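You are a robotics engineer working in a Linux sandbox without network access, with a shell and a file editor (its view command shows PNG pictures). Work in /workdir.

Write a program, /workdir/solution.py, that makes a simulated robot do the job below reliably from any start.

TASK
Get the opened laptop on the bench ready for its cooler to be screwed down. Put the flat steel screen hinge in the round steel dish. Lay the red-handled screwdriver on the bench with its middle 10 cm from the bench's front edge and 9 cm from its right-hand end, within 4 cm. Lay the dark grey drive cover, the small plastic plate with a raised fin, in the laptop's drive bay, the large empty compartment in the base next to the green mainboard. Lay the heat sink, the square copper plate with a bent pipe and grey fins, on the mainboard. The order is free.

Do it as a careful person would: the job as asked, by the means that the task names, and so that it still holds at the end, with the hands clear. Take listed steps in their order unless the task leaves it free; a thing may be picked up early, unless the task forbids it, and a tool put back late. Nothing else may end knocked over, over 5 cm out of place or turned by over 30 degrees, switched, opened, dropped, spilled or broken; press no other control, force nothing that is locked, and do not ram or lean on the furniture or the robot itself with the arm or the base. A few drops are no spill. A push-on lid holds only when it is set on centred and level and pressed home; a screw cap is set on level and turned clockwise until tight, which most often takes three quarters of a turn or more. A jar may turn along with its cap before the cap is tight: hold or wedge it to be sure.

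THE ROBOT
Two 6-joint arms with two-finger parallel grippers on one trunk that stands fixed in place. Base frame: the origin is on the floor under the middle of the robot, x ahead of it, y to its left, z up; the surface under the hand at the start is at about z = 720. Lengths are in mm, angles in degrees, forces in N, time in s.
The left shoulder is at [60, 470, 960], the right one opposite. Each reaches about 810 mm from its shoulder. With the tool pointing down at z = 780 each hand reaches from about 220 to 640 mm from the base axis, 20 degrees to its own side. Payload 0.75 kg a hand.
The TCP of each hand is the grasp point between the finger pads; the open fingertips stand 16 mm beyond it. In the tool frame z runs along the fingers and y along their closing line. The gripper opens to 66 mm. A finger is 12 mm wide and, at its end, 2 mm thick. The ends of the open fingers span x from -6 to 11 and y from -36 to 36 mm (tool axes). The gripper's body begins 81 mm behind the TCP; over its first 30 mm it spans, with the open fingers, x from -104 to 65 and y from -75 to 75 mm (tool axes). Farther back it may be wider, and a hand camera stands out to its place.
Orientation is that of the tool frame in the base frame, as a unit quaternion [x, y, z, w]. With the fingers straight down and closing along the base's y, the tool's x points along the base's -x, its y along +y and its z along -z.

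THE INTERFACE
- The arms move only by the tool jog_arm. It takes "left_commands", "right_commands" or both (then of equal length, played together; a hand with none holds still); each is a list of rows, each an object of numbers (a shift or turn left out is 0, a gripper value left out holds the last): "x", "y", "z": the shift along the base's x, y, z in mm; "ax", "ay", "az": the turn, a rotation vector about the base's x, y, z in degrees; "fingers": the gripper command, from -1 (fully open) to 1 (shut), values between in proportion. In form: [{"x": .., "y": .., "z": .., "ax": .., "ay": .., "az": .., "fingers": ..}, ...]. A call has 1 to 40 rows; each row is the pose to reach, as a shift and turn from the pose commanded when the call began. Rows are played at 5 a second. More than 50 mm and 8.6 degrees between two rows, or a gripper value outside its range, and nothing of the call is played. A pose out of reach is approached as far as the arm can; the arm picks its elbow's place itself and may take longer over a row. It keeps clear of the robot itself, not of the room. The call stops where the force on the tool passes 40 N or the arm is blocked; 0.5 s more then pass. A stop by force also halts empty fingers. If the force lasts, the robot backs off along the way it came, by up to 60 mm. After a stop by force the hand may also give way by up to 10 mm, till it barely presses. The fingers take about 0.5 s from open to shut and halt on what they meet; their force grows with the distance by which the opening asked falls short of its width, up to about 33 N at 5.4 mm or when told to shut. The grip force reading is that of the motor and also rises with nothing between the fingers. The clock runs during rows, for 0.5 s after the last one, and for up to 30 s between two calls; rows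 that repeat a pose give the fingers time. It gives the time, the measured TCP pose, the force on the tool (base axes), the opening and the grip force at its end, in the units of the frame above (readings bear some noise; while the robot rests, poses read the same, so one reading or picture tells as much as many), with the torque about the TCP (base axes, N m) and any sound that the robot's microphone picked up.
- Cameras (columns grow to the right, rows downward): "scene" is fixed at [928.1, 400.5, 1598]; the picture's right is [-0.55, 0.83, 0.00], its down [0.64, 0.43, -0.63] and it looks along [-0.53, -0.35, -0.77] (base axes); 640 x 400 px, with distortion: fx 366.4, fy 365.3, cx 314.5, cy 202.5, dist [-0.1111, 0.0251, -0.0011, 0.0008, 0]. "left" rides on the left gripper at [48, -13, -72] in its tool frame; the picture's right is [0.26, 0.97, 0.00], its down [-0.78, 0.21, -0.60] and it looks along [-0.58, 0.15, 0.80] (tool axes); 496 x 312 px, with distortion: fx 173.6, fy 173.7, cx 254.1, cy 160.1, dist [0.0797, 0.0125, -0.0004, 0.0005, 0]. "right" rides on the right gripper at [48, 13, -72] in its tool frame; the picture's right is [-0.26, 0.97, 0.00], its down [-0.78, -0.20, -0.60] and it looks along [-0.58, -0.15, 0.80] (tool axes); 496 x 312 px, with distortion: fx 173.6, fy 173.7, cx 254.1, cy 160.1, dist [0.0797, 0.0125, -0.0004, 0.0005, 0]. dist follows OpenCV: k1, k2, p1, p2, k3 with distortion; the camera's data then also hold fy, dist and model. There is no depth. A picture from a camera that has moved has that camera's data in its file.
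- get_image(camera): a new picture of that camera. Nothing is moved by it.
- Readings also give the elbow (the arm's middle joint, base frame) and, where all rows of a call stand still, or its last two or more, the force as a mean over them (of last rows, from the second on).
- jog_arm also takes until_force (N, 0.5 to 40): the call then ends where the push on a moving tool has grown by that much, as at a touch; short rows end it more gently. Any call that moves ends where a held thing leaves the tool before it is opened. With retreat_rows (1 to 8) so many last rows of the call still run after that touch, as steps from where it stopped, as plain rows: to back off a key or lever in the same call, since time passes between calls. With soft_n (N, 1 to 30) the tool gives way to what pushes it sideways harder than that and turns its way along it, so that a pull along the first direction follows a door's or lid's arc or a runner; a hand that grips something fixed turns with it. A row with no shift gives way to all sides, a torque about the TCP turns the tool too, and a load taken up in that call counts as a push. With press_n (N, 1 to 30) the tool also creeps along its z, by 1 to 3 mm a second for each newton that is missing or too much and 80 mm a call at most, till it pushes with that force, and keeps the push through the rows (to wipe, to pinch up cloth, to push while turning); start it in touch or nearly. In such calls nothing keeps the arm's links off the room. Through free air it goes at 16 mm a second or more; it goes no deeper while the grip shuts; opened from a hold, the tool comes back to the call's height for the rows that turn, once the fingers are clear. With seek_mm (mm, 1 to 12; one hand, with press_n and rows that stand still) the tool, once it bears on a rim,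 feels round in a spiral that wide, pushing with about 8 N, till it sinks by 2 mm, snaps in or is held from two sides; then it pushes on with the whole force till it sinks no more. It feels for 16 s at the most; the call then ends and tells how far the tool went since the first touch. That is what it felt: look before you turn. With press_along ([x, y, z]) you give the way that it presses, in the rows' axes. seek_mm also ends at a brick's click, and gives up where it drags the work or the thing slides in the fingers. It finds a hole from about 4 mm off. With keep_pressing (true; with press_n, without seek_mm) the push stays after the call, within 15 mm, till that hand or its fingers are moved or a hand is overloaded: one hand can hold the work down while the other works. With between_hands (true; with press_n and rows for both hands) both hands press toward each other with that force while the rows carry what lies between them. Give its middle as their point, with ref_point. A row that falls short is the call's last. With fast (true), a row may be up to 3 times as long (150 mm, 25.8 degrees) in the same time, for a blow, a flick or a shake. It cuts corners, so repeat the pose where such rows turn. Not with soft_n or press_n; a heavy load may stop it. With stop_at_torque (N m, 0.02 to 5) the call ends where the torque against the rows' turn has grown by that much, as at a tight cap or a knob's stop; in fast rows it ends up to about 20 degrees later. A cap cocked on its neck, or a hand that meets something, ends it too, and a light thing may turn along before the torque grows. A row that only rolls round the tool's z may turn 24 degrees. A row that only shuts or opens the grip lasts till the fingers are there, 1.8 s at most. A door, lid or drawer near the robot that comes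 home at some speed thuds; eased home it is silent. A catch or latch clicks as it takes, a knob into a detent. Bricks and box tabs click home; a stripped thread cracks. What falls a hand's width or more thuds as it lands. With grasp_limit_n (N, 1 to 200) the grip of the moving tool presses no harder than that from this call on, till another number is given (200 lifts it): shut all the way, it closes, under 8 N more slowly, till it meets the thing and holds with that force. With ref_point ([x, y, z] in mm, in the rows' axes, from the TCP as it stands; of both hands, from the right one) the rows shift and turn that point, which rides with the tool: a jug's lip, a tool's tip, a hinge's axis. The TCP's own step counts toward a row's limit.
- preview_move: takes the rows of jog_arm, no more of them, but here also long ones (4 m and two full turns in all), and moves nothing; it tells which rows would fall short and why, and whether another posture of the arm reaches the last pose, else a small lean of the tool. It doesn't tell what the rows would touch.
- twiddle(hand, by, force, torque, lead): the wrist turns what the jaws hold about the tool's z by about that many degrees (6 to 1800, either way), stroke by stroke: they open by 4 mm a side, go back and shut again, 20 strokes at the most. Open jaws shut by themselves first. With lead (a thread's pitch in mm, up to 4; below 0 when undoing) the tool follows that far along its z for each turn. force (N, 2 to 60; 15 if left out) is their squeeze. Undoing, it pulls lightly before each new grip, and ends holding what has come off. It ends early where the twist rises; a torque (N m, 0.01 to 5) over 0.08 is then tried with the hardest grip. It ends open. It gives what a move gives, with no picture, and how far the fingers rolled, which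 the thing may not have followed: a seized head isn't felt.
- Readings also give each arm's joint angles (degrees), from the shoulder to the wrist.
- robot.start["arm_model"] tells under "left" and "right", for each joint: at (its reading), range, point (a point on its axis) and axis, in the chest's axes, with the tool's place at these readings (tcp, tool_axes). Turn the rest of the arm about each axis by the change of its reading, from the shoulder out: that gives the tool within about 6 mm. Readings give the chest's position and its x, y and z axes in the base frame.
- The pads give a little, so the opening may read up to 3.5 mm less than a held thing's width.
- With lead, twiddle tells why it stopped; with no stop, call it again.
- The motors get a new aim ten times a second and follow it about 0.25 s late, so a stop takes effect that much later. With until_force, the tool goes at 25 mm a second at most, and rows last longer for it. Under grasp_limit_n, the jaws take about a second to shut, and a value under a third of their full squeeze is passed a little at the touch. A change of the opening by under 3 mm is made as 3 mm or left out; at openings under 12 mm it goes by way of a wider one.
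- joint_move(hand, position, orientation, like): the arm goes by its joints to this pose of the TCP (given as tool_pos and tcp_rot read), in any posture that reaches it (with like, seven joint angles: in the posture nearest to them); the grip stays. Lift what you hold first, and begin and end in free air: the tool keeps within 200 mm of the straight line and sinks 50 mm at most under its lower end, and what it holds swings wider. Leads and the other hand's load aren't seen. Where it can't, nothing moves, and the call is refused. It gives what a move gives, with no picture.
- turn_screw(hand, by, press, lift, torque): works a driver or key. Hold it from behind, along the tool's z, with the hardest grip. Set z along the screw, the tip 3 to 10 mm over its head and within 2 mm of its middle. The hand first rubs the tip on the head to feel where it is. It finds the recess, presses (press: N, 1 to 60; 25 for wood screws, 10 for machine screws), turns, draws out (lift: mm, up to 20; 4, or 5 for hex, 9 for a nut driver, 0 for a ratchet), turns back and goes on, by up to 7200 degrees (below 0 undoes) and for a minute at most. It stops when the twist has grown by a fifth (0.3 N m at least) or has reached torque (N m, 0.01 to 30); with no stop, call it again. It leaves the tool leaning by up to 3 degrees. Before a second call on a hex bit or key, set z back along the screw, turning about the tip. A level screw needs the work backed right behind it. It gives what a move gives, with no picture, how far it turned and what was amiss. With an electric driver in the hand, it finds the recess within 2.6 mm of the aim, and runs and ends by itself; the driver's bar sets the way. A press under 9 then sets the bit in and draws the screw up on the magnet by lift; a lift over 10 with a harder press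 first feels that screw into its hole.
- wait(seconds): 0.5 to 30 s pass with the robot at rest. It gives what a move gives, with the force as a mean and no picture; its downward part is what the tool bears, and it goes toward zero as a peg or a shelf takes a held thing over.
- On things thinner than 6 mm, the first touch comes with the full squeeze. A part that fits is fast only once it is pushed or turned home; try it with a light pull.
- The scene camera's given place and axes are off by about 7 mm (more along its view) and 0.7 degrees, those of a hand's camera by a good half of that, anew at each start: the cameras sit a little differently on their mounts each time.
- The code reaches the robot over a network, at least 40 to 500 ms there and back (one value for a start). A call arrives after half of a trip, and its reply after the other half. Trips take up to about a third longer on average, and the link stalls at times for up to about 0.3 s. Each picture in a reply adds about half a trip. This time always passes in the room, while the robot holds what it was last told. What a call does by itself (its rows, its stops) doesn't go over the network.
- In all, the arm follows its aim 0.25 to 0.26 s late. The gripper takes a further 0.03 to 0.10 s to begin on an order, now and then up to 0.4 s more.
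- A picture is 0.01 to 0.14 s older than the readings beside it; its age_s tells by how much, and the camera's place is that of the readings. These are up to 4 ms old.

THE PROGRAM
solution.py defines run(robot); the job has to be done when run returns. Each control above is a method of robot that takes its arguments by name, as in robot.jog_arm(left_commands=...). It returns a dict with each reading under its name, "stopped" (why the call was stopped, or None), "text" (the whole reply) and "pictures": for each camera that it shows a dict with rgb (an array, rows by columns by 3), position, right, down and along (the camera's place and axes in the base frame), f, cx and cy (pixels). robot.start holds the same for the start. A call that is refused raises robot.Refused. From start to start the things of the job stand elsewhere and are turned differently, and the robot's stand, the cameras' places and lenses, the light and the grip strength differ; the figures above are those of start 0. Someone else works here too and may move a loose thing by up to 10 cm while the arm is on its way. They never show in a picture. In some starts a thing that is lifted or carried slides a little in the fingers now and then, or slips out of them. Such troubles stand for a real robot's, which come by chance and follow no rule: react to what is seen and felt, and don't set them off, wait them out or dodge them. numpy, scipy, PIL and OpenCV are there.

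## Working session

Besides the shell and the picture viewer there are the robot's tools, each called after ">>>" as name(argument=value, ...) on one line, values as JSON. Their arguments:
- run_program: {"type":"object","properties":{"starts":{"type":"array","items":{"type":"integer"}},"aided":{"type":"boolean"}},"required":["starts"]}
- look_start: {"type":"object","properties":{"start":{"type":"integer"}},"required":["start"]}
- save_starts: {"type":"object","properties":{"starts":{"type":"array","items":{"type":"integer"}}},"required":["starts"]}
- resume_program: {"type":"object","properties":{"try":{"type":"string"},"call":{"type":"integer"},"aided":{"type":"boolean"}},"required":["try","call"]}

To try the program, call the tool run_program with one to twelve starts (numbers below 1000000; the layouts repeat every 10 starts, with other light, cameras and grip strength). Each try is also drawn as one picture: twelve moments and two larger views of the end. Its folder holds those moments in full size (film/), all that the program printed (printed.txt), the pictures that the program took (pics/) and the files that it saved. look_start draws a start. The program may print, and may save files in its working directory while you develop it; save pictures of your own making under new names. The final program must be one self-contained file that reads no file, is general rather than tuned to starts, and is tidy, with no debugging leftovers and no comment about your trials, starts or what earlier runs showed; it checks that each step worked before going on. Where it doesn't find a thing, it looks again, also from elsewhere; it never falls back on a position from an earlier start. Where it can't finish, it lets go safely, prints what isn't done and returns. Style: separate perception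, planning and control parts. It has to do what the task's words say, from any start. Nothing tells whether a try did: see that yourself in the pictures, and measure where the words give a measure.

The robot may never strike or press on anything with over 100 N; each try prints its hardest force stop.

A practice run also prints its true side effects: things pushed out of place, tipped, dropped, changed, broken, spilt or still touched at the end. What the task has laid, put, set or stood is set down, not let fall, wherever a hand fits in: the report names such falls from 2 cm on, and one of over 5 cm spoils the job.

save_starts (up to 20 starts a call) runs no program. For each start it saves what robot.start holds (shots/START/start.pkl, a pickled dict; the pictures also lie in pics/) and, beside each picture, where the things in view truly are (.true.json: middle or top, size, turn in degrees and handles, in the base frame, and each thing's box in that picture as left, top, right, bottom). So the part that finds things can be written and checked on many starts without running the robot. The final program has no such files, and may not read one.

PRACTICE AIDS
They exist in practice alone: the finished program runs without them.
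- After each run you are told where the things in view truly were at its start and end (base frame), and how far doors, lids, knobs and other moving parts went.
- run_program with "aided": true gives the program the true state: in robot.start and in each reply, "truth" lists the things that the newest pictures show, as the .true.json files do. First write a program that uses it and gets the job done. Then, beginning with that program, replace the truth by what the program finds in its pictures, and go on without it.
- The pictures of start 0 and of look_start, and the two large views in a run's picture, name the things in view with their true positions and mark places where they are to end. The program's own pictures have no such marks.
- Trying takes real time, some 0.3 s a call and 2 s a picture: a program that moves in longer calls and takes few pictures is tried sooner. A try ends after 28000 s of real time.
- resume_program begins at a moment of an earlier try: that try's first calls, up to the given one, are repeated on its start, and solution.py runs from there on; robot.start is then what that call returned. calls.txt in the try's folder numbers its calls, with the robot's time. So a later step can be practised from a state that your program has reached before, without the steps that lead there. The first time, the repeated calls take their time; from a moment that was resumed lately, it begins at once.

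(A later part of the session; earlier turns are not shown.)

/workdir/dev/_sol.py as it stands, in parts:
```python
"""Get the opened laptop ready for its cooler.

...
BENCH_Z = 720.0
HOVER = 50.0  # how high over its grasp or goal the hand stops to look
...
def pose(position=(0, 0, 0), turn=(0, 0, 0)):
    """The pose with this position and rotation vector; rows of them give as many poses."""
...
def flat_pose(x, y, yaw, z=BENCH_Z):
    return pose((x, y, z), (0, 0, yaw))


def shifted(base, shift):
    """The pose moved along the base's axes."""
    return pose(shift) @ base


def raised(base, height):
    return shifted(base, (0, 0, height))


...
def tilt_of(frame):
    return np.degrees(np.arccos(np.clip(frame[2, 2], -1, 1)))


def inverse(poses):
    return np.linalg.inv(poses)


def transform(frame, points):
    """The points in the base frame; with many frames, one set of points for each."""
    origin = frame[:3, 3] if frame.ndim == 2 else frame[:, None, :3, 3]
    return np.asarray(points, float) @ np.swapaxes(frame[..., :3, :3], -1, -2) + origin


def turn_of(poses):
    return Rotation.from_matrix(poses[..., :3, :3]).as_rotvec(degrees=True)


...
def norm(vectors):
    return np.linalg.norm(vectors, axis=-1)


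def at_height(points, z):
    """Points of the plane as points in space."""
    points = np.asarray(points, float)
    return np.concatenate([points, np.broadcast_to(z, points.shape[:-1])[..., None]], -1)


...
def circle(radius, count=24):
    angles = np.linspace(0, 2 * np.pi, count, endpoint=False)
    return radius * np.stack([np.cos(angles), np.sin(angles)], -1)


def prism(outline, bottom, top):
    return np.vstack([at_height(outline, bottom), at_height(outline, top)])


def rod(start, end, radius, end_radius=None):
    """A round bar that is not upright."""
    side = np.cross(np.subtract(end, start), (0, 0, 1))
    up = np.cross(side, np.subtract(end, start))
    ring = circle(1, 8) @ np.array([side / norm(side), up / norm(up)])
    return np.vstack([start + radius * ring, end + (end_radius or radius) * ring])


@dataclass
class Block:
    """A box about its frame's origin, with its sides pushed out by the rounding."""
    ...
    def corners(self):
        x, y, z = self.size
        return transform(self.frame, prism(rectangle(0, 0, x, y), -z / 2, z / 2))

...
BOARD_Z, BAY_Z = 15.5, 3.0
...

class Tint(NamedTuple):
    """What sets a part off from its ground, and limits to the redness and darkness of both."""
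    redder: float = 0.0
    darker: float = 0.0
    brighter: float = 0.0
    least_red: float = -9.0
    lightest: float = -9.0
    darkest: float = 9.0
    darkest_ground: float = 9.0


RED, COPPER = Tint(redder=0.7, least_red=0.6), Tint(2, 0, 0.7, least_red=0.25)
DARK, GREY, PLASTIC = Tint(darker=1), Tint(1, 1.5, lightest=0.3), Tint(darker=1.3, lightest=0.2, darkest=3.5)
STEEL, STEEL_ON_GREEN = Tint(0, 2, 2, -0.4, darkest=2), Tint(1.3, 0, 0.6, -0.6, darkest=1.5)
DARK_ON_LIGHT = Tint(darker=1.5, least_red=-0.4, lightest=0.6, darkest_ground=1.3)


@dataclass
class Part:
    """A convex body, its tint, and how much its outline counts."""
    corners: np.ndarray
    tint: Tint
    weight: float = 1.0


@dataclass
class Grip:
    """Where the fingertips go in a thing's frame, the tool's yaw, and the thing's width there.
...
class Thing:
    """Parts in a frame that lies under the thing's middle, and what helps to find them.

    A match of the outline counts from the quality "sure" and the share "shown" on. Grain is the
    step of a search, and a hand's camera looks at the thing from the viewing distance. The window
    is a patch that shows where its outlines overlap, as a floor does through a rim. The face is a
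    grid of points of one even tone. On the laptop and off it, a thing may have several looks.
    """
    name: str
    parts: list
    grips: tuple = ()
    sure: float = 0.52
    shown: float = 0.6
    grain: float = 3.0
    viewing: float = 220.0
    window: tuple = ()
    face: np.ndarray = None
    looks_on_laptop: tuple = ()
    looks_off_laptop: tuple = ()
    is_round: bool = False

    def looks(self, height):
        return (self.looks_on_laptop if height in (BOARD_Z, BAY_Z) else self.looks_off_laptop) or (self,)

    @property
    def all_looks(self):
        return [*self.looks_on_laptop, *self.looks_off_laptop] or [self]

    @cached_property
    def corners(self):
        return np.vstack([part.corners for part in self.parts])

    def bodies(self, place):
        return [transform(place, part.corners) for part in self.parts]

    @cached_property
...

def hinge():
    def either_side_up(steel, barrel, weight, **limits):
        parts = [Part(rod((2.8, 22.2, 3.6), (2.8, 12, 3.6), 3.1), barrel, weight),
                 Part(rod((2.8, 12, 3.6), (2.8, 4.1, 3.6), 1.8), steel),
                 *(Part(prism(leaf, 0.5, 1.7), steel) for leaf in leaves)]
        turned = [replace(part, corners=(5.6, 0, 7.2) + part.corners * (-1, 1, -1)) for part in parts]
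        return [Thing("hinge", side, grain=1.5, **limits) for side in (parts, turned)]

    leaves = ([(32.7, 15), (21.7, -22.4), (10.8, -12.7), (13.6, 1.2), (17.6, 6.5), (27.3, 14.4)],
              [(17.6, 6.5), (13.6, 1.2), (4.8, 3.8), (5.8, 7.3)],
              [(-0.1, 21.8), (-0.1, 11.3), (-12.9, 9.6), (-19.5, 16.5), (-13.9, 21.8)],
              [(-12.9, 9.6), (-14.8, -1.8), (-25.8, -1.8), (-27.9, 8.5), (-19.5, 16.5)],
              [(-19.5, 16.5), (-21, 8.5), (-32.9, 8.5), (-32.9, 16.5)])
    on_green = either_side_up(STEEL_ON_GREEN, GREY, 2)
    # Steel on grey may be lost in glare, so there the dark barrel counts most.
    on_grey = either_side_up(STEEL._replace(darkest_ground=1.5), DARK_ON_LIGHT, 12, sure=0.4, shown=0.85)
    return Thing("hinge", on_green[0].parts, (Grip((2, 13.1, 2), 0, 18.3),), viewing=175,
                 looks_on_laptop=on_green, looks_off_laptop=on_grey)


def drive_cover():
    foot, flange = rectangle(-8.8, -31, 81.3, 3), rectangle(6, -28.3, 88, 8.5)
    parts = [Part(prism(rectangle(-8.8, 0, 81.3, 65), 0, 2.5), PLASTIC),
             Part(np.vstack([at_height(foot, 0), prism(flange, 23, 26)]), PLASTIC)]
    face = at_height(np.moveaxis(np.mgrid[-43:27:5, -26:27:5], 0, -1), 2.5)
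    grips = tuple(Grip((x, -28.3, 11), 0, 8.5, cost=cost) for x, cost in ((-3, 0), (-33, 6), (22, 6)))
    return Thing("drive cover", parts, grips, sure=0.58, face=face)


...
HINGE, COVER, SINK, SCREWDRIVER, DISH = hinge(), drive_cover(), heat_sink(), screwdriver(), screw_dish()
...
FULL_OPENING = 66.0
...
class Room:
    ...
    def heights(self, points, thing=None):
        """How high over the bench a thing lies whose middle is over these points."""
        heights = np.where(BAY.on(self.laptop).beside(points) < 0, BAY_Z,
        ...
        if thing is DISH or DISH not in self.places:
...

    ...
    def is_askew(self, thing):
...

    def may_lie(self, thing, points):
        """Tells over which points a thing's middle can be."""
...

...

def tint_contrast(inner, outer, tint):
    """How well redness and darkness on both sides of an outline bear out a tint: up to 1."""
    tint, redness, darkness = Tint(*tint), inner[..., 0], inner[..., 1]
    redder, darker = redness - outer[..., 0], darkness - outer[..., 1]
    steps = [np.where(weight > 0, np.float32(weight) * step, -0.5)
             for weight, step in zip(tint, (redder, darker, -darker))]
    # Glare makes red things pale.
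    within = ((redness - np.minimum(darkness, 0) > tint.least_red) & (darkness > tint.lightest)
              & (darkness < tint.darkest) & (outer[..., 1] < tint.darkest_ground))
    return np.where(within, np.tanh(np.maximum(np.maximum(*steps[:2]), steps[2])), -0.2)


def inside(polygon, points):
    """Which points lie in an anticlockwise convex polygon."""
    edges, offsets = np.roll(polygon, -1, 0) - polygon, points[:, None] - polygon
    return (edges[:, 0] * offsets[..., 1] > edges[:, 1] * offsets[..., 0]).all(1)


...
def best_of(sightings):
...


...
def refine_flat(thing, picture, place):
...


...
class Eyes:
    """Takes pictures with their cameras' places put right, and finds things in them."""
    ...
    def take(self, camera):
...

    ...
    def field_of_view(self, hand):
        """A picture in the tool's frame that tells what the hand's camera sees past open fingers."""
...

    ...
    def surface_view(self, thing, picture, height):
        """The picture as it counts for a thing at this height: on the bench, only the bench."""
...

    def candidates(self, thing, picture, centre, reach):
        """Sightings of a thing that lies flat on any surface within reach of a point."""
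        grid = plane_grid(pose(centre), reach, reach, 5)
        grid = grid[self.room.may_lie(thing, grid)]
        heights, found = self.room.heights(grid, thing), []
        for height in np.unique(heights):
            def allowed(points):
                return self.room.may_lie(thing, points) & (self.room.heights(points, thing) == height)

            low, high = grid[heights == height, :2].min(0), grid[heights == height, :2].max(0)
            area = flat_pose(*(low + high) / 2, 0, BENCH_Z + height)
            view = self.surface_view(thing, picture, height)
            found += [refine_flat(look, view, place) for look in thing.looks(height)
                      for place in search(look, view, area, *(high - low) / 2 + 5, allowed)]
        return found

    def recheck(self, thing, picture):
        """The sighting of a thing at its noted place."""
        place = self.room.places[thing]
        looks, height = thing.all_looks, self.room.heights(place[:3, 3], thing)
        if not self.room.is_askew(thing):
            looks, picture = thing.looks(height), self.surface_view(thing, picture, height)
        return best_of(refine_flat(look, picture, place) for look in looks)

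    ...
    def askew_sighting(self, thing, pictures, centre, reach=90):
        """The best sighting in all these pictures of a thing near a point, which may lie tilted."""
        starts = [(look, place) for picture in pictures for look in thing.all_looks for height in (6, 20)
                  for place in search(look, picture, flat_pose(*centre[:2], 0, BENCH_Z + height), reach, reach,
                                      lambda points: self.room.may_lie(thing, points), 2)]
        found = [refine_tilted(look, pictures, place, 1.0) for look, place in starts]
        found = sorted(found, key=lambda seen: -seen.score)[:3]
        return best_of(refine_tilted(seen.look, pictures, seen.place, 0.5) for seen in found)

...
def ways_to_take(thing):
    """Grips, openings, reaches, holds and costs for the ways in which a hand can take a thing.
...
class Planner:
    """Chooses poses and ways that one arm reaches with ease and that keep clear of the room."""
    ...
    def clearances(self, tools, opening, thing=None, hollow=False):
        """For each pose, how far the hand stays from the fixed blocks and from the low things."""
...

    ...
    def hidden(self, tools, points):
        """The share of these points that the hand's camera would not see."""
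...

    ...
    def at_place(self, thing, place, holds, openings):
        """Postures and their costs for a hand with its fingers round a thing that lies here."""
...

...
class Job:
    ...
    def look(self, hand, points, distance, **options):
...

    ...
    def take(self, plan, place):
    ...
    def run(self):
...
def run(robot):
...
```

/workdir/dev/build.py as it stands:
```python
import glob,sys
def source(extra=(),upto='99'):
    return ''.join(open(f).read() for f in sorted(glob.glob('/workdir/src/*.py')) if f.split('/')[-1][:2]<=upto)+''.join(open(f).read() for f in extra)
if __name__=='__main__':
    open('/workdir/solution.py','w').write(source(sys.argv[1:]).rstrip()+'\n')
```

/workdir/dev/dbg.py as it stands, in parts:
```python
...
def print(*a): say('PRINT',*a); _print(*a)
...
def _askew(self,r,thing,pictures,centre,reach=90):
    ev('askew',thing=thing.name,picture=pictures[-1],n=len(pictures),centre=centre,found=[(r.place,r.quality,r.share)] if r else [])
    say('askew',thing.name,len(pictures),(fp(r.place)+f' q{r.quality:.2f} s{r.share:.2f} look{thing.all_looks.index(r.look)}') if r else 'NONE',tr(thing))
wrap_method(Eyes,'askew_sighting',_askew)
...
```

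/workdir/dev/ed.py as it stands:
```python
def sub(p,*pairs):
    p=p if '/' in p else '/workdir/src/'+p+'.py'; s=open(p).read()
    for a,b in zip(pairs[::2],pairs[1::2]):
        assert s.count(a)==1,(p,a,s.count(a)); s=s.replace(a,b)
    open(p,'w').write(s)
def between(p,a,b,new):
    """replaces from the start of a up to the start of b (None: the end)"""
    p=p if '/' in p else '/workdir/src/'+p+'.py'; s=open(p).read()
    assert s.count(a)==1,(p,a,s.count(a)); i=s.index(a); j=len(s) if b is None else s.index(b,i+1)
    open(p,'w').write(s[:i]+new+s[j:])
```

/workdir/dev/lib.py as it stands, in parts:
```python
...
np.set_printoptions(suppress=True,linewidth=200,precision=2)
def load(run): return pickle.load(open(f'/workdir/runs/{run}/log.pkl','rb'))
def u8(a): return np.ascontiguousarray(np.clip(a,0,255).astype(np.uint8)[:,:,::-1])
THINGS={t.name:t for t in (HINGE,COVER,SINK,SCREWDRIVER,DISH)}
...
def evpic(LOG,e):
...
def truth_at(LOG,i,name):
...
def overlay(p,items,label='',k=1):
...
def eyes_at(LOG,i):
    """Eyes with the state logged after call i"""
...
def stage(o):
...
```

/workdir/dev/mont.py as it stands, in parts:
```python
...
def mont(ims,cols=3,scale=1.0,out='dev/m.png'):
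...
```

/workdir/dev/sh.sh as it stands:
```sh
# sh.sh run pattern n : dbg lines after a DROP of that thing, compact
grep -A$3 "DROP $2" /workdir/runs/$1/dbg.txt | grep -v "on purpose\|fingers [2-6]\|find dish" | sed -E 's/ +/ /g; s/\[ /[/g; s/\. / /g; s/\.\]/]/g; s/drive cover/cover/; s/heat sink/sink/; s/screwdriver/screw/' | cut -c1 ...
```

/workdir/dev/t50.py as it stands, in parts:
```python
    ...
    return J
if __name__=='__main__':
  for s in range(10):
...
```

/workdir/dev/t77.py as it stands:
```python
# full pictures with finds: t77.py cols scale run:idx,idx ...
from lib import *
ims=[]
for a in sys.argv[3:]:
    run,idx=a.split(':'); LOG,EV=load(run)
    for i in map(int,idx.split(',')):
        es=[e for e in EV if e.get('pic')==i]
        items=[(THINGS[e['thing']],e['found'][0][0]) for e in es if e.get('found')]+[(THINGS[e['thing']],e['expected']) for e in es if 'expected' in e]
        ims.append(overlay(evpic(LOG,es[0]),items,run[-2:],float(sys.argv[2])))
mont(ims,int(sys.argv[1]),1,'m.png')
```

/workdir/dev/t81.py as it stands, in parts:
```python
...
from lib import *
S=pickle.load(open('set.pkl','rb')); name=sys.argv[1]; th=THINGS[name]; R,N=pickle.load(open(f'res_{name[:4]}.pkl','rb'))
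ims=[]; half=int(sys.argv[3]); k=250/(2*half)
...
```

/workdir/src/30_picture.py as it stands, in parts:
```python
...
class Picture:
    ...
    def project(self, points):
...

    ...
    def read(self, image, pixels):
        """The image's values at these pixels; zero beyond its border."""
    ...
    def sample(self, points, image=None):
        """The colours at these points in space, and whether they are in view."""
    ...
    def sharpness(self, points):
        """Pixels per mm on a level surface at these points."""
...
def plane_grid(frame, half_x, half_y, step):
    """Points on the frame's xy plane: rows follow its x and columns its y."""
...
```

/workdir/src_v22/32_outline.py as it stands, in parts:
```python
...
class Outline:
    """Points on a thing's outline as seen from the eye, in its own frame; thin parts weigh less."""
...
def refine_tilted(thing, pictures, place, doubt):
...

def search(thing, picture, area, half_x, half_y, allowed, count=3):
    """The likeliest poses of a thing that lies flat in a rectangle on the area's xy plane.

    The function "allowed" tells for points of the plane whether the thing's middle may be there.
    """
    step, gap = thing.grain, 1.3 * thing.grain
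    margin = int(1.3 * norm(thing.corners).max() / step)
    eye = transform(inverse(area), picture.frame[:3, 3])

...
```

View /workdir/dev/m.png

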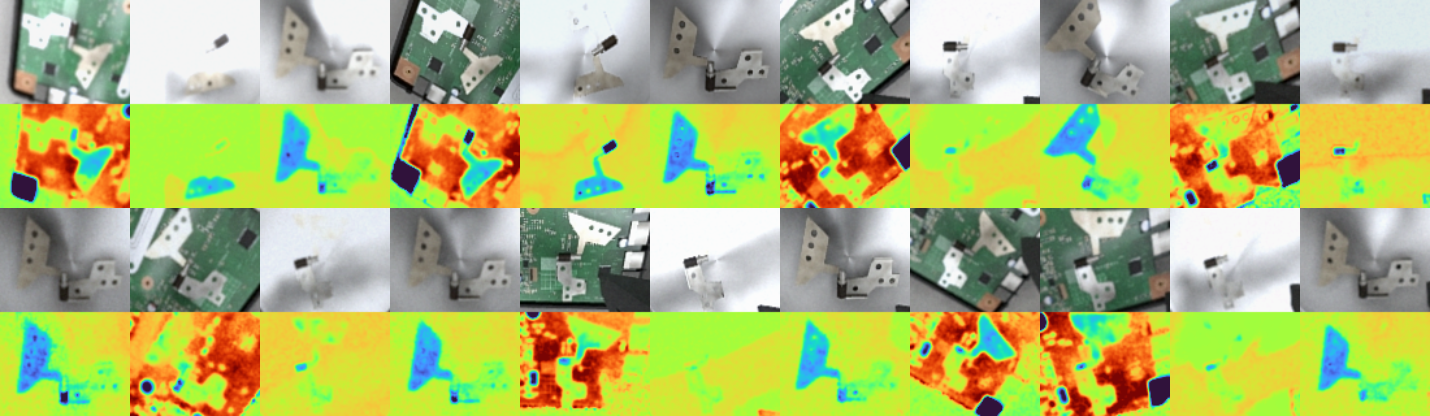

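```bash
cd /workdir/dev; cat > e1.py <<'E'
from ed import *
between('21_things','class Tint(NamedTuple):','@dataclass\nclass Part:','''class Tint(NamedTuple):
    """How much each step across a part's outline counts, and the limits of its colour."""
    redder: float = 0.0
    darker: float = 0.0
    brighter: float = 0.0
    bluer: float = 0.0
    least_red: float = -9.0
    most_red: float = 9.0
    lightest: float = -9.0
    darkest: float = 9.0
    least_blue: float = -30.0
    most_blue: float = 30.0


RED, COPPER = Tint(redder=0.7, least_red=0.6), Tint(redder=2, brighter=0.7, least_red=0.25)
DARK, GREY = Tint(darker=1), Tint(redder=1, darker=1.5, lightest=0.3)
NEUTRAL = Tint(least_red=-0.4, most_red=0.6, darkest=2.6, least_blue=-2.8, most_blue=1.5)
STEEL = Tint(darker=2, brighter=2, least_red=-0.4, darkest=2)
PLASTIC = NEUTRAL._replace(darker=1.3, bluer=0.9, lightest=0.2, darkest=3.5, least_blue=-0.5, most_blue=1.8)
PALE_LEAF = NEUTRAL._replace(darker=1.2, brighter=1.2, bluer=-1.2, least_blue=-1.4, most_blue=0.7)
WARM_LEAF = NEUTRAL._replace(brighter=0.8, bluer=-1.2, most_blue=-0.5)
BARREL = NEUTRAL._replace(darker=1, bluer=-0.8, lightest=0.6, darkest=9, least_blue=-5, most_blue=0)


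''')
sub('21_things','''    looks_on_laptop: tuple = ()
    looks_off_laptop: tuple = ()
    is_round: bool = False

    def looks(self, height):
        return (self.looks_on_laptop if height in (BOARD_Z, BAY_Z) else self.looks_off_laptop) or (self,)

    @property
    def all_looks(self):
        return [*self.looks_on_laptop, *self.looks_off_laptop] or [self]
''','''    underside: "Thing" = None
    is_round: bool = False

    @property
    def looks(self):
        return (self, self.underside) if self.underside else (self,)
''',"On the laptop and off it, a thing may have several looks.","A thing that may land upside down has a second look.")
between('21_things','def hinge():','def drive_cover','''def hinge():
    warm_leaf = ([(32.7, 15), (21.7, -22.4), (10.8, -12.7), (13.6, 1.2), (17.6, 6.5), (27.3, 14.4)],
                 [(17.6, 6.5), (13.6, 1.2), (4.8, 3.8), (5.8, 7.3)])
    pale_leaf = ([(-0.1, 21.8), (-0.1, 11.3), (-12.9, 9.6), (-19.5, 16.5), (-13.9, 21.8)],
                 [(-12.9, 9.6), (-14.8, -1.8), (-25.8, -1.8), (-27.9, 8.5), (-19.5, 16.5)],
                 [(-19.5, 16.5), (-21, 8.5), (-32.9, 8.5), (-32.9, 16.5)])
    parts = [Part(rod((2.8, 22.2, 3.6), (2.8, 12, 3.6), 3.1), BARREL, 4),
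             Part(rod((2.8, 12, 3.6), (2.8, 4.1, 3.6), 1.8), PALE_LEAF),
             *(Part(prism(piece, 0.5, 1.7), WARM_LEAF) for piece in warm_leaf),
             *(Part(prism(piece, 0.5, 1.7), PALE_LEAF) for piece in pale_leaf)]
    thing = Thing("hinge", parts, (Grip((2, 13.1, 2), 0, 18.3),), grain=1.5, viewing=175)
    turned = [replace(part, corners=(5.6, 0, 7.2) + part.corners * (-1, 1, -1)) for part in parts]
    return replace(thing, underside=replace(thing, parts=turned))


''')
between('32_outline','def tint_contrast','def inside','''def tint_contrast(inner, outer, tint):
    """How well the colours on both sides of an outline bear out a tint: up to 1."""
    tint = Tint(*np.float32(tint))
    redder, darker, bluer = np.moveaxis(inner - outer, -1, 0)
    steps = [np.where(weight != 0, weight * step, -0.5)
             for weight, step in zip(tint, (redder, darker, -darker, bluer))]
    redness, darkness, blueness = np.moveaxis(inner, -1, 0)
    # Glare makes red and yellow things pale.
    glare = np.maximum(-darkness, 0)
    within = ((redness + glare > tint.least_red) & (redness < tint.most_red)
              & (darkness > tint.lightest) & (darkness < tint.darkest)
              & (blueness > tint.least_blue) & (blueness - 1.5 * glare < tint.most_blue))
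    return np.where(within, np.tanh(np.max(steps, 0)), -0.2)


''')
sub('35_eyes','thing.looks(height)\n','thing.looks\n','''        looks, height = thing.all_looks, self.room.heights(place[:3, 3], thing)
        if not self.room.is_askew(thing):
            looks, picture = thing.looks(height), self.surface_view(thing, picture, height)
        return best_of(refine_flat(look, picture, place) for look in looks)''','''        if not self.room.is_askew(thing):
            picture = self.surface_view(thing, picture, self.room.heights(place[:3, 3], thing))
        return best_of(refine_flat(look, picture, place) for look in thing.looks)''','thing.all_looks','thing.looks')
E
python3 e1.py; sed -i 's/all_looks/looks/' dbg.py; python3 t80.py 'drive cover' neg; python3 t80.py hinge neg
```

```text
drive cover bay 6 low: 20:198=0.74/1.0 23:164=0.78/1.0 24:158=0.80/1.0 t8:151=0.80/1.0 29:176=0.82/1.0 median 0.80/1.0
drive cover bench 16 low: 20:176=0.79/1.0 26:142=0.80/1.0 20:179=0.80/1.0 26:146=0.80/1.0 26:144=0.81/1.0 median 0.83/0.9
 near-wrong: 29:176=0.79/0.9vs0.82/1.0 20:198=0.66/0.9vs0.74/1.0 t1:172=0.76/0.9vs0.83/1.0 24:158=0.73/0.9vs0.80/1.0
 wrong: t8:88=0.49/0.7@bench 23:26=0.40/0.7@board 23:143=0.38/0.6@board 26:42=0.33/0.8@bench 24:158=0.31/0.6@board t1:123=0.28/0.6@bench 23:75=0.27/0.6@bench 26:6=0.25/0.9@board 27s
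hinge board 16 low: t1:73=0.58/1.0 29:67=0.73/1.0 29:55=0.76/1.0 29:69=0.77/1.0 23:53=0.78/1.0 median 0.84/1.0
hinge dish 28 low: 26:78=0.21/1.0 t1:100=0.23/1.0 t1:94=0.24/1.0 26:84=0.28/1.0 t1:96=0.30/1.0 median 0.48/1.0
 near-wrong: 26:78=0.21/1.0vs0.21/1.0 26:84=0.24/1.0vs0.28/1.0 29:90=0.27/1.0vs0.32/1.0 20:101=0.25/1.0vs0.31/1.0
 wrong: 29:16=0.80/0.6@board t1:10=0.73/0.7@board 26:24=0.71/0.7@board 23:26=0.60/0.7@bay 20:30=0.60/1.0@board 20:119=0.60/0.6@board 29:166=0.60/0.8@board t8:16=0.59/0.9@board 156s
```

```bash
cd /workdir/dev; cat > t93.py <<'E'
# shows worst wrong finds / weakest right: t93.py thing w|r n
from lib import *
S=pickle.load(open('set.pkl','rb')); name=sys.argv[1]; R,N=pickle.load(open(f'res_{name[:4]}.pkl','rb')); key=sys.argv[2]
rs=sorted([r for r in R+(N if key=='w' else []) if r[key]],key=lambda r:r[key].quality*(-1 if key=='w' else 1))[:int(sys.argv[3])]
ims=[]
for r in rs:
    E,p=stage(S[r['k']]); s=r[key]; im=overlay(p,[(s.look,s.place)],'',2)
    u=2*p.project(s.place[:3,3]).round().astype(int); W,H=240,180;x0=np.clip(u[0]-W//2,0,992-W); y0=np.clip(u[1]-H//2,0,624-H)
    im=im[y0:y0+H,x0:x0+W].copy(); cv2.putText(im,f"{r['id']} {s.quality:.2f}/{s.share:.1f} {p.sharpness(s.place[:3,3]):.2f}",(3,H-6),0,0.5,(0,255,255),1); ims.append(im)
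mont(ims,6,1,'m.png')
E
python3 t93.py hinge w 12
```

```text
(no output)
```

View /workdir/dev/m.png

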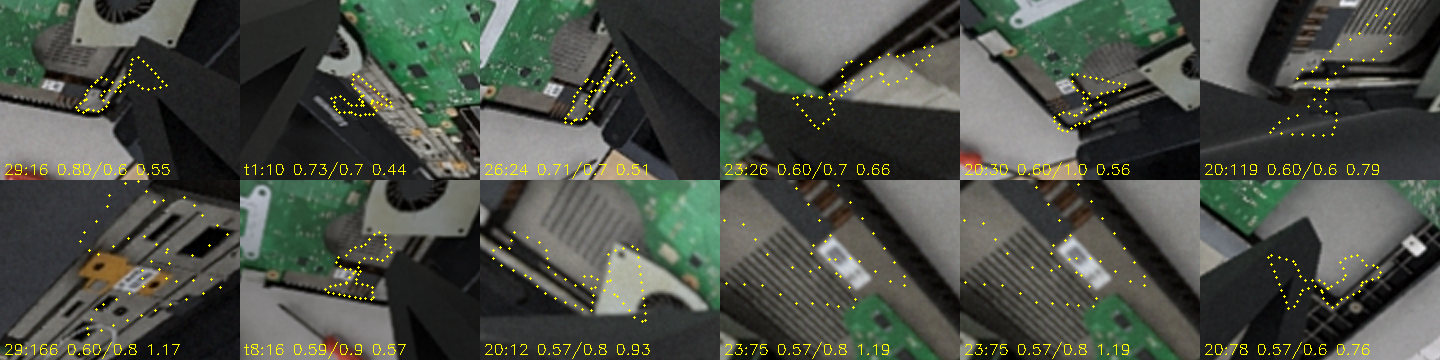

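```bash
cd /workdir/dev; cat > e1.py <<'E'
from ed import *
s=open('/workdir/src/32_outline.py').read(); i=s.index('def search(')
open('/workdir/src/32_outline.py','w').write(s[:i]+'''def match_maps(thing, picture, area, turns):
    """For each turn of a thing, the contrast along its outline at each point of a level area."""
    step, gap = thing.grain, 1.3 * thing.grain
    margin = int(1.3 * norm(thing.corners).max() / step)
    rows, columns = area.shape[:2]
    middle = area.mean((0, 1))
    eye = picture.frame[:3, 3] - middle

    @cache
    def layer(height):
        halves = (np.array([rows, columns]) / 2 + margin) * step
        grid = plane_grid(raised(pose(middle), height), *halves, step)
        return grid, *picture.sample(grid, picture.tints)

    @cache
    def edges(height, tint, direction):
        grid, inner, inner_seen = layer(height)
        beside = grid + at_height(circle(2 * gap, 12)[direction], 0)
        outer, outer_seen = picture.sample(beside, picture.tints)
        return np.where(inner_seen & outer_seen, tint_contrast(inner, outer, tint), 0.15)

    maps = np.zeros((len(turns), rows, columns), np.float32)
    for scores, turn in zip(maps, turns):
        outline = Outline(thing, transform(inverse(turn), eye), 2.2 * step)
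        points, normals = transform(turn, outline.inner(gap)), transform(turn, outline.normals)
        heights = 20 * np.round(points[:, 2:] / 20)
        points += (heights - points[:, 2:]) * eye / eye[2]
        offsets = np.clip(np.round(points / step).astype(int) + margin, 0, 2 * margin)
        directions = np.round(np.arctan2(normals[:, 1], normals[:, 0]) * 6 / np.pi).astype(int) % 12
        for index, (row, column, _) in enumerate(offsets):
            contrast = edges(heights[index, 0], tuple(outline.tints[index]), directions[index])
            scores += np.float32(outline.weights[index]) * contrast[row:row + rows, column:column + columns]
        scores /= outline.weights.sum()
    return maps


def best_places(maps, points, turns, count):
    """The poses with the highest scores that differ in place or turn."""
    places = []
    while len(places) < count and maps.max() > 0.2:
        index, row, column = best = np.unravel_index(np.argmax(maps), maps.shape)
        places.append(shifted(turns[index], points(*best)))
        similar = norm(turn_of(turns @ turns[index].T)) < 40
        maps[similar, max(row - 10, 0):row + 11, max(column - 10, 0):column + 11] = -np.inf
    return places


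def search_flat(thing, picture, area, allowed):
    """The likeliest poses of a thing that lies flat on the allowed points of the area."""
    turns = pose(turn=np.outer([0] if thing.is_round else np.arange(0, 360, 7.5), (0, 0, 1)))
    maps = np.where(allowed, match_maps(thing, picture, area, turns), -np.inf)
    return best_places(maps, lambda _, row, column: area[row, column], turns, 3)


def search_tilted(thing, pictures, area):
    """The likeliest poses, by all these views, of a thing that lies anyhow about the area's height."""
    tilts = [(0, 0), *(tilt for angle in range(22, thing.steepest, 22) for tilt in circle(angle, angle // 4 + 1))]
    turns = pose(turn=at_height(tilts, 0))[:, None] @ pose(turn=np.outer(np.arange(0, 360, 12), (0, 0, 1)))
    turns = turns.reshape(-1, 4, 4)
    views = [(match_maps(thing, picture, area, turns), picture.frame[:3, 3] - area[0, 0]) for picture in pictures]

    def seen_on_area(maps, eye, rise):
        for axis, size in enumerate(area.shape[:2]):
            foot = eye[axis] / thing.grain
            indices = foot + (np.arange(size) - foot) * eye[2] / (eye[2] - rise)
            maps = maps.take(indices.round().astype(int), axis + 1, mode="clip")
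        return maps

    best, rises = np.zeros_like(views[0][0]), np.zeros(views[0][0].shape, np.int8)
    for rise in range(-16, 21, 4):
        scores = sum(seen_on_area(*view, rise) for view in views) / len(views)
        rises[scores > best] = rise
        best = np.maximum(best, scores)
    return best_places(best, lambda *index: area[index[1:]] + (0, 0, rises[index]), turns, 4)


''')
sub('35_eyes','''            def allowed(points):
                return self.room.may_lie(thing, points) & (self.room.heights(points, thing) == height)

            low, high = grid[heights == height, :2].min(0), grid[heights == height, :2].max(0)
            area = flat_pose(*(low + high) / 2, 0, BENCH_Z + height)
''','''            low, high = grid[heights == height, :2].min(0), grid[heights == height, :2].max(0)
            area = plane_grid(flat_pose(*(low + high) / 2, 0, BENCH_Z + height), *(high - low) / 2 + 5, thing.grain)
            allowed = self.room.may_lie(thing, area) & (self.room.heights(area, thing) == height)
''','search(look, view, area, *(high - low) / 2 + 5, allowed)','search_flat(look, view, area, allowed)')
between('35_eyes','        starts = [(look, place)','        found = sorted(found','''        area = plane_grid(flat_pose(*centre[:2], 0, BENCH_Z + 15), reach, reach, thing.grain)
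        found = [refine_tilted(look, pictures, place, 0.8) for look in thing.looks
                 for place in search_tilted(look, pictures, area)]
''')
sub('21_things','''    viewing: float = 220.0
''','''    viewing: float = 220.0
    steepest: int = 30
''','grain=1.5, viewing=175)','shown=0.85, grain=1.5, viewing=175, steepest=70)')
E
python3 e1.py; cat > t94.py <<'E'
# askew tests on logged examine views: t94.py thing[,thing] run ...
from lib import *
from multiprocessing import Pool
def cases(run):
    LOG,EV=load(run); es=[e for e in EV if e['kind'] in('askew','side')]; out=[]
    for k,e in enumerate(es):
        if e['n']==3 and e['thing'] in sys.argv[1].split(','):
            ts=[truth_at(LOG,x['pic'],e['thing']) for x in es[k-2:k+1]]; ts=[t for t in ts if t] or [next((truth_at(LOG,j,e['thing']) for j in range(e['pic'],len(LOG)) if truth_at(LOG,j,e['thing'])),None)]
            E,_=eyes_at(LOG,e['pic']); g=E.calibration.laptop[:3,3]-truth_at(LOG,0,'opened laptop')['centre']
            out.append(dict(id=f"{run[-3:]}:{e['pic']}",thing=e['thing'],pics=[evpic(LOG,x) for x in es[k-2:k+1]],centre=es[k-2]['centre'],t=ts[0],room=E.room,g=g))
    return out
def job(c):
    E=Eyes.__new__(Eyes); E.room=c['room']; th=THINGS[c['thing']]; t0=time.time()
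    s=E.askew_sighting(th,c['pics'],c['centre']); c['s']=s; c['dt']=time.time()-t0; t=c['t']
    if s is None: print(c['id'],'NONE',t and (t['centre'],t['tilt'])); return c
    pts=transform(s.place,s.look.corners); mid=transform(s.place,(s.look.corners.min(0)+s.look.corners.max(0))/2); tilt=tilt_of(s.place); tilt=180-tilt if s.look is th.underside else tilt
    err=mid[:2]-c['g'][:2]-t['centre'][:2]; bad=norm(err)>7 or abs(tilt-t['tilt'])>12
    c['line']=f"{c['id']} {c['thing'][:5]} {'BAD' if bad else 'ok '} q{s.quality:.2f} s{s.share:.2f} err {err.round()} tilt {tilt:.0f}/{t['tilt']} z {pts[:,2].min():.0f}/{t['foot_top_z'][0]:.0f} off {norm(mid[:2]-c['centre'][:2]):.0f} {c['dt']:.0f}s"; c['look']=th.looks.index(s.look); c['s']=(s.place,s.quality,s.share); c['room']=None; c['bad']=bad
    return c
if __name__=='__main__':
    runs=[os.path.basename(r) for a in sys.argv[2:] for r in sorted(glob.glob('/workdir/runs/'+a))]
    C=[c for r in runs for c in cases(r)]
    def j(i): return job(C[i])
    with Pool(2) as P: R=P.map(j,range(len(C)),1)
    for c in R: print(c.get('line',''))
    pickle.dump(R,open('askew.pkl','wb'))
E
python3 t94.py 'hinge,drive cover,heat sink,screwdriver' '022*'
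```

```text
119:211 NONE ([555.0, 419.0, 733.0], 0)
113:267 NONE ([609.0, 319.0, 733.0], 0)
110:81 screw BAD q0.74 s0.97 err [1. 0.] tilt 16/30 z 719/715 off 1 5s
110:142 hinge BAD q0.43 s0.95 err [ 0. -6.] tilt 116/174 z 709/717 off 107 59s
110:162 hinge ok  q0.68 s1.00 err [ 0. -0.] tilt 174/174 z 721/717 off 23 55s
110:208 heat  BAD q0.66 s0.96 err [7. 3.] tilt 22/19 z 716/705 off 15 7s
110:250 drive ok  q0.70 s1.00 err [-1.  1.] tilt 12/11 z 720/719 off 17 3s
110:295 drive BAD q0.34 s0.25 err [ 170. -263.] tilt 26/11 z 696/719 off 88 3s
110:313 drive BAD q0.45 s0.24 err [ 163. -266.] tilt 30/11 z 704/719 off 101 3s
110:328 drive BAD q0.35 s0.19 err [ 170. -265.] tilt 24/11 z 699/719 off 98 3s
111:79 screw ok  q0.78 s0.99 err [-3.  0.] tilt 20/30 z 719/715 off 53 6s
111:154 hinge ok  q0.68 s1.00 err [-3.  0.] tilt 2/0 z 718/720 off 55 71s
111:198 heat  ok  q0.69 s0.90 err [4. 6.] tilt 7/3 z 727/733 off 10 10s
111:238 drive ok  q0.83 s0.99 err [2. 0.] tilt 1/0 z 718/720 off 57 5s
113:67 screw BAD q0.74 s0.84 err [-3. -0.] tilt 21/34 z 732/728 off 72 8s
113:115 hinge ok  q0.69 s1.00 err [-3.  1.] tilt 46/46 z 719/720 off 50 63s
113:142 hinge BAD q0.58 s0.65 err [-3.  2.] tilt 60/46 z 721/720 off 95 55s
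113:169 hinge BAD q0.47 s0.58 err [109.  33.] tilt 37/46 z 710/720 off 89 58s
113:194 hinge BAD q0.45 s0.56 err [17. -2.] tilt 61/46 z 718/720 off 98 53s
113:221 heat  ok  q0.81 s0.99 err [ 6. -0.] tilt 10/6 z 717/721 off 20 6s

113:311 drive ok  q0.72 s1.00 err [-2.  1.] tilt 4/4 z 733/732 off 16 3s
114:67 screw BAD q0.71 s0.98 err [-1.  1.] tilt 7/90 z 718/719 off 26 5s
114:128 hinge ok  q0.58 s1.00 err [-1. -0.] tilt 154/155 z 721/716 off 60 54s
114:158 hinge BAD q0.49 s0.19 err [-104. -110.] tilt 68/155 z 721/716 off 78 56s
114:187 hinge BAD q0.29 s0.96 err [ -15. -254.] tilt 65/155 z 710/716 off 88 70s
114:224 hinge BAD q0.44 s0.27 err [ -21. -223.] tilt 40/155 z 722/716 off 121 67s
114:253 heat  ok  q0.68 s0.95 err [5. 2.] tilt 5/6 z 729/724 off 52 7s
114:296 drive ok  q0.67 s0.97 err [-1.  1.] tilt 9/9 z 723/722 off 28 3s
114:363 drive BAD q0.44 s0.33 err [ 151. -247.] tilt 26/9 z 709/722 off 109 4s
114:380 drive BAD q0.47 s0.32 err [ 151. -253.] tilt 23/9 z 720/722 off 108 4s
114:397 drive BAD q0.48 s0.25 err [ 154. -245.] tilt 33/9 z 713/722 off 108 4s
118:68 screw BAD q0.80 s0.98 err [ 2. -1.] tilt 20/90 z 717/719 off 65 6s
118:114 hinge ok  q0.81 s1.00 err [ 0. -0.] tilt 30/29 z 733/729 off 1 57s
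118:160 heat  ok  q0.71 s0.96 err [1. 7.] tilt 13/11 z 724/723 off 19 6s
118:203 drive ok  q0.88 s1.00 err [ 0. -1.] tilt 1/0 z 718/720 off 76 3s
119:67 screw ok  q0.79 s0.98 err [2. 0.] tilt 19/30 z 717/715 off 44 6s
119:116 hinge ok  q0.78 s0.95 err [-0. -0.] tilt 175/174 z 720/717 off 43 52s
119:135 hinge ok  q0.78 s1.00 err [ 0. -0.] tilt 175/174 z 720/717 off 12 47s
119:180 heat  BAD q0.49 s0.45 err [  81. -104.] tilt 6/9 z 724/721 off 94 5s

119:253 drive ok  q0.69 s1.00 err [-2.  1.] tilt 14/13 z 717/720 off 67 2s
```

```bash
cd /workdir/dev; ./sh.sh 022_start110 hinge 16; ./sh.sh 022_start119 heat 12; python3 t77.py 3 1 022_start110:137,139,142 022_start119:175,177,180
```

```text
[133] DROP hinge 0.0
[137] askew hinge 1 [481.5 -195.2 731 ] y160 t27 q0.77 s0.70 look2 T [485 -198 723] y134 t174 z717.0
[139] askew hinge 2 [487.7 -200 720.5] y134 t4 q0.78 s0.90 look3 T [485 -198 723] y134 t174 z717.0
[142] askew hinge 3 [486.9 -199.7 721 ] y135 t4 q0.68 s0.93 look3 T [485 -198 723] y134 t174 z717.0
[144] plan hinge right w18.3 cost 21.4 lean 0 roll 14 goal [-55.2 -367.9 14.5] y90 t0
[146] find hinge [486.9 -198.8 720 ] y134 t0 q0.71 s1.00 T [485 -198 723] y134 t174 z717.0
[151] lowered open 36.1 miss [-0.2 0.7 1 ] f [6.8, 5.1, 3.5]
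[153] fingers 0 0.0
[155] PRINT hinge: the fingers missed the hinge
[157] askew hinge 1 [474.7 -216.2 717.1] y149 t5 q0.97 s1.00 look3 T [472 -216 723] y149 t174 z717.0
[159] askew hinge 2 [475 -216 721] y149 t5 q0.79 s1.00 look3 T [472 -216 723] y149 t174 z717.0
[162] askew hinge 3 [475.3 -216.1 721 ] y150 t7 q0.66 s1.00 look3 T [472 -216 723] y149 t174 z717.0
[171] DROP sink 0.0
[175] askew sink 1 [556.7 266.9 756.3] y94 t22 q0.89 s0.33 look0 T [476 386 735] y-178 t9 z721.0
[177] askew sink 2 [563.7 274 739.9] y88 t6 q0.68 s0.33 look0 T [476 386 735] y-178 t9 z721.0
[180] askew sink 3 [552.6 275 737.8] y93 t16 q0.56 s0.45 look0 T [476 386 735] y-178 t9 z721.0
[182] find sink [471 393.9 720 ] y-178 t0 q0.71 s0.81 next q0.60 s0.55 T [476 386 735] y-178 t9 z721.0
[182] plan sink left w28 cost 3.7 lean 0 roll 0 goal [-22.6 -65.5 15.5] y48 t0
[184] find sink [470.1 390.7 720 ] y-178 t0 q0.63 s0.51 next q0.68 s0.30 T [476 386 735] y-178 t9 z721.0
[188] lowered open 45.9 miss [-4.4 1 -0.8] f [-11.7, 2.0, 5.1]
[189] fingers 0 25.8
[197] lowered open 25.8 miss [0.2 -0.5 1.1] f [-7.4, 5.5, 4.5]
```

View /workdir/dev/m.png

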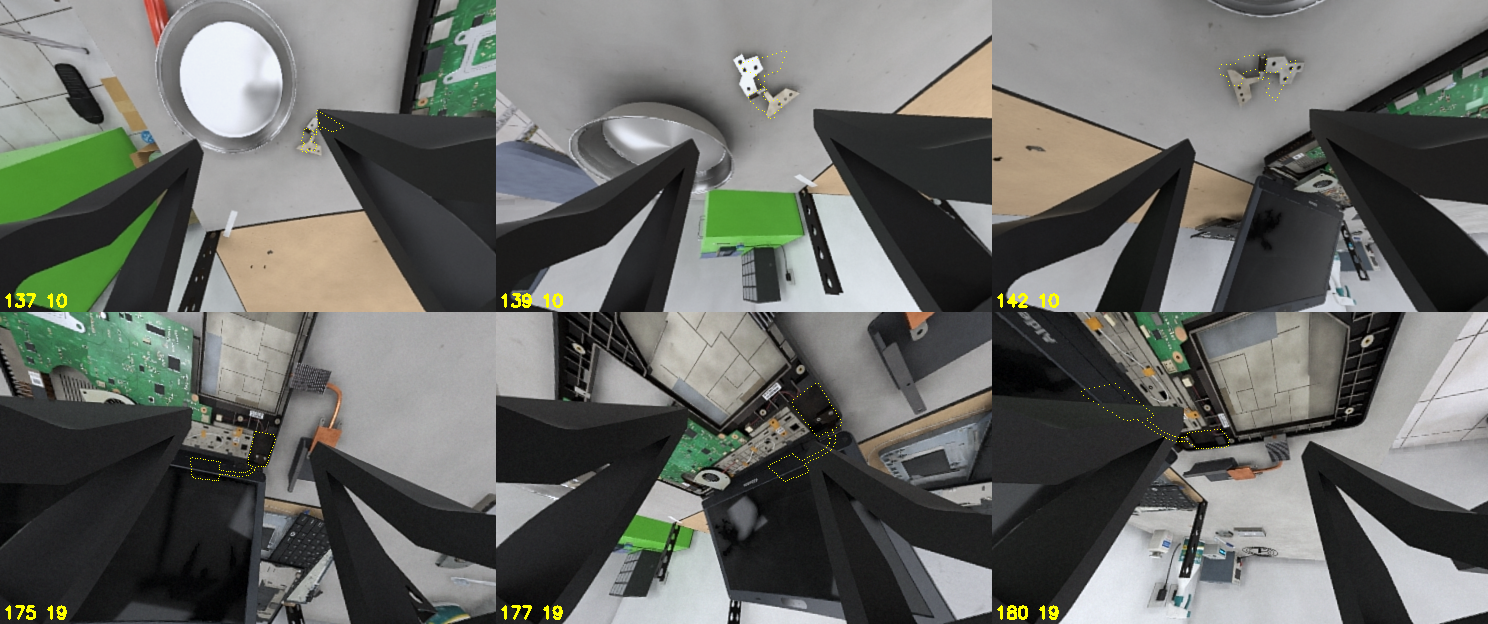

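```bash
cd /workdir/dev; ./sh.sh 022_start119 hinge 16 | tail -12; ./sh.sh 022_start111 hinge 10 | tail -7;  ./sh.sh 022_start118 hinge 10 | tail -7; cat > t95.py <<'E'
from lib import *
LOG,EV=load('022_start110'); E,pic=eyes_at(LOG,144); r=E.room; r.places[HINGE]=flat_pose(486.9,-199.7,135)
P=Planner('right',E.calibration.chains['right'],r,E.field_of_view('right')); th=HINGE; place=r.places[HINGE]
grips,openings,reaches,holds,own=ways_to_take(th)
taking,costs=P.at_place(th,place,reaches,openings); cl=P.clearances(place@reaches,openings,th,True); ab=P.clearances(raised(place@reaches,HOVER),FULL_OPENING,th)[0]
hid=P.hidden(raised(place@reaches,HOVER),transform(place,th.corners))
tot=costs+own+3*(8-ab).clip(0)+8*hid
for i in np.argsort(tot)[:12]:
    print(f'tot {tot[i]:.1f} own {own[i]:.1f} at {costs[i]:.1f} cl {cl[:,i]} above {ab[i]:.0f} hid {hid[i]:.2f} lean {np.degrees(np.arcsin(-reaches[i][2,0])):.0f} roll {np.degrees(np.arcsin(reaches[i][2,1])):.0f}',taking[i].round())
for i in np.where(own<0.01)[0]: print(f'tot {tot[i]:.1f} at {costs[i]:.1f} cl {cl[:,i]} above {ab[i]:.0f}',taking[i].round())
print(r.laptop[:3,3])
E
python3 t95.py
```

```text
[107] DROP hinge 0.0
[111] askew hinge 1 [338 -29.1 724.2] y156 t10 q0.87 s0.89 look3 T [333 -27 723] y155 t174 z717.0
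[113] askew hinge 2 [337.5 -30 720.3] y156 t6 q0.78 s0.95 look3 T [333 -27 723] y155 t174 z717.0
[116] askew hinge 3 [337 -30 720] y155 t5 q0.65 s0.94 look1 T [333 -27 723] y155 t174 z717.0
[118] plan hinge right w18.3 cost 28.6 lean -8 roll -5 goal [-96.3 -305.5 14.5] y119 t0
[120] find hinge [335.1 -29.7 720 ] y159 t0 q0.53 s0.92 T [333 -27 723] y155 t174 z717.0
[125] lowered open 45.9 miss [0.2 -0.7 1 ] f [-1.9, -3.1, 5.7]
[126] fingers 0 0.0
[128] PRINT hinge: the fingers missed the hinge
[130] askew hinge 1 [345 -23.4 717.4] y138 t8 q0.89 s1.00 look3 T [342 -19 723] y136 t174 z717.0
[132] askew hinge 2 [345.8 -24 720.6] y138 t5 q0.82 s1.00 look3 T [342 -19 723] y136 t174 z717.0
[135] askew hinge 3 [345.2 -23.6 719.7] y137 t5 q0.63 s1.00 look1 T [342 -19 723] y136 t174 z717.0
[149] askew hinge 1 [393.4 -166.5 722.3] y-28 t3 q0.93 s1.00 look2 T [386 -166 723] y-26 t0 z720.0
[151] askew hinge 2 [393.1 -166.2 719.8] y-26 t8 q0.77 s1.00 look2 T [386 -166 723] y-26 t0 z720.0
[154] askew hinge 3 [393.1 -166.3 719.7] y-26 t8 q0.67 s1.00 look2 T [386 -166 723] y-26 t0 z720.0
[156] plan hinge right w18.3 cost 1.2 lean 0 roll 0 goal [-39.1 -365.9 14.5] y-28 t0
[158] find hinge [391.4 -167.6 720 ] y-28 t0 q0.88 s1.00 T [386 -166 723] y-26 t0 z720.0
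[162] lowered open 36.0 miss [-3.2 -1.9 -0.9] f [11.3, 10.8, -6.1]
[163] fingers 0 17.2
[109] askew hinge 1 [373.3 -149.6 732.6] y-60 t24 q0.90 s1.00 look2 T [372 -151 750] y-64 t29 z729.0
[111] askew hinge 2 [373.4 -149.2 743.9] y-58 t29 q0.74 s1.00 look2 T [372 -151 750] y-64 t29 z729.0
[114] askew hinge 3 [373 -152 748.9] y-60 t10 q0.49 s1.00 look2 T [372 -151 750] y-64 t29 z729.0
[116] plan hinge right w18.3 cost 18.7 lean -8 roll 5 goal [-71.4 -311.9 14.5] y-60 t0
[118] find hinge [372.6 -153.4 749.1] y-58 t10 q0.63 s1.00 T [372 -151 750] y-64 t29 z729.0
[121] lowered open 36.0 miss [-1.8 -1.7 0.2] f [-7.8, -7.1, 3.2]
[122] fingers 0 17.1
tot 19.9 own 17.3 at 2.5 cl [66.61 11.95] above 78 hid 0.00 lean 0 roll 14 [  34.   56.   64.   -3.   74. -100.]
tot 20.0 own 17.3 at 2.7 cl [67.09 11.74] above 77 hid 0.00 lean 0 roll -14 [33. 56. 63. -3. 75. 79.]
tot 20.6 own 18.1 at 2.5 cl [66.9  11.98] above 78 hid 0.00 lean 8 roll -14 [ 36.  55.  66. -10.  72.  85.]
tot 20.6 own 18.1 at 2.5 cl [67.2  11.97] above 79 hid 0.00 lean -8 roll 14 [ 37.  55.  66. -10.  72. -95.]
tot 20.9 own 18.1 at 2.8 cl [67.09 11.64] above 77 hid 0.00 lean 8 roll 14 [  31.   57.   61.    4.   77. -105.]
tot 21.1 own 2.1 at 19.0 cl [81.96  2.23] above 91 hid 0.00 lean 0 roll 5 [  33.   49.   76.   -1.   59. -101.]
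tot 21.4 own 18.1 at 3.2 cl [66.6  11.21] above 77 hid 0.00 lean -8 roll -14 [30. 57. 61.  4. 78. 75.]
tot 21.4 own 2.9 at 18.6 cl [81.48  2.41] above 92 hid 0.00 lean -8 roll 5 [ 36.  48.  78. -10.  57. -93.]
tot 21.6 own 2.1 at 19.6 cl [82.62  2.01] above 90 hid 0.00 lean 0 roll -5 [32. 49. 76. -1. 60. 78.]
tot 21.7 own 2.9 at 18.9 cl [81.91  2.29] above 91 hid 0.00 lean 8 roll -5 [ 36.  48.  78. -10.  58.  86.]
tot 22.7 own 2.9 at 19.8 cl [82.7   1.92] above 90 hid 0.00 lean 8 roll 5 [  30.   50.   74.    7.   63. -109.]
tot 23.0 own 20.5 at 2.5 cl [68.38 11.93] above 79 hid 0.00 lean 16 roll -14 [ 39.  54.  68. -18.  71.  90.]
tot 60.7 at 60.7 cl [88.68 -3.21] above 98 [  33.   46.   83.   -0.   51. -102.]
tot 63.4 at 63.4 cl [89.3  -3.45] above 97 [32. 46. 82.  0. 52. 77.]
[447.71  72.4  720.  ]
```

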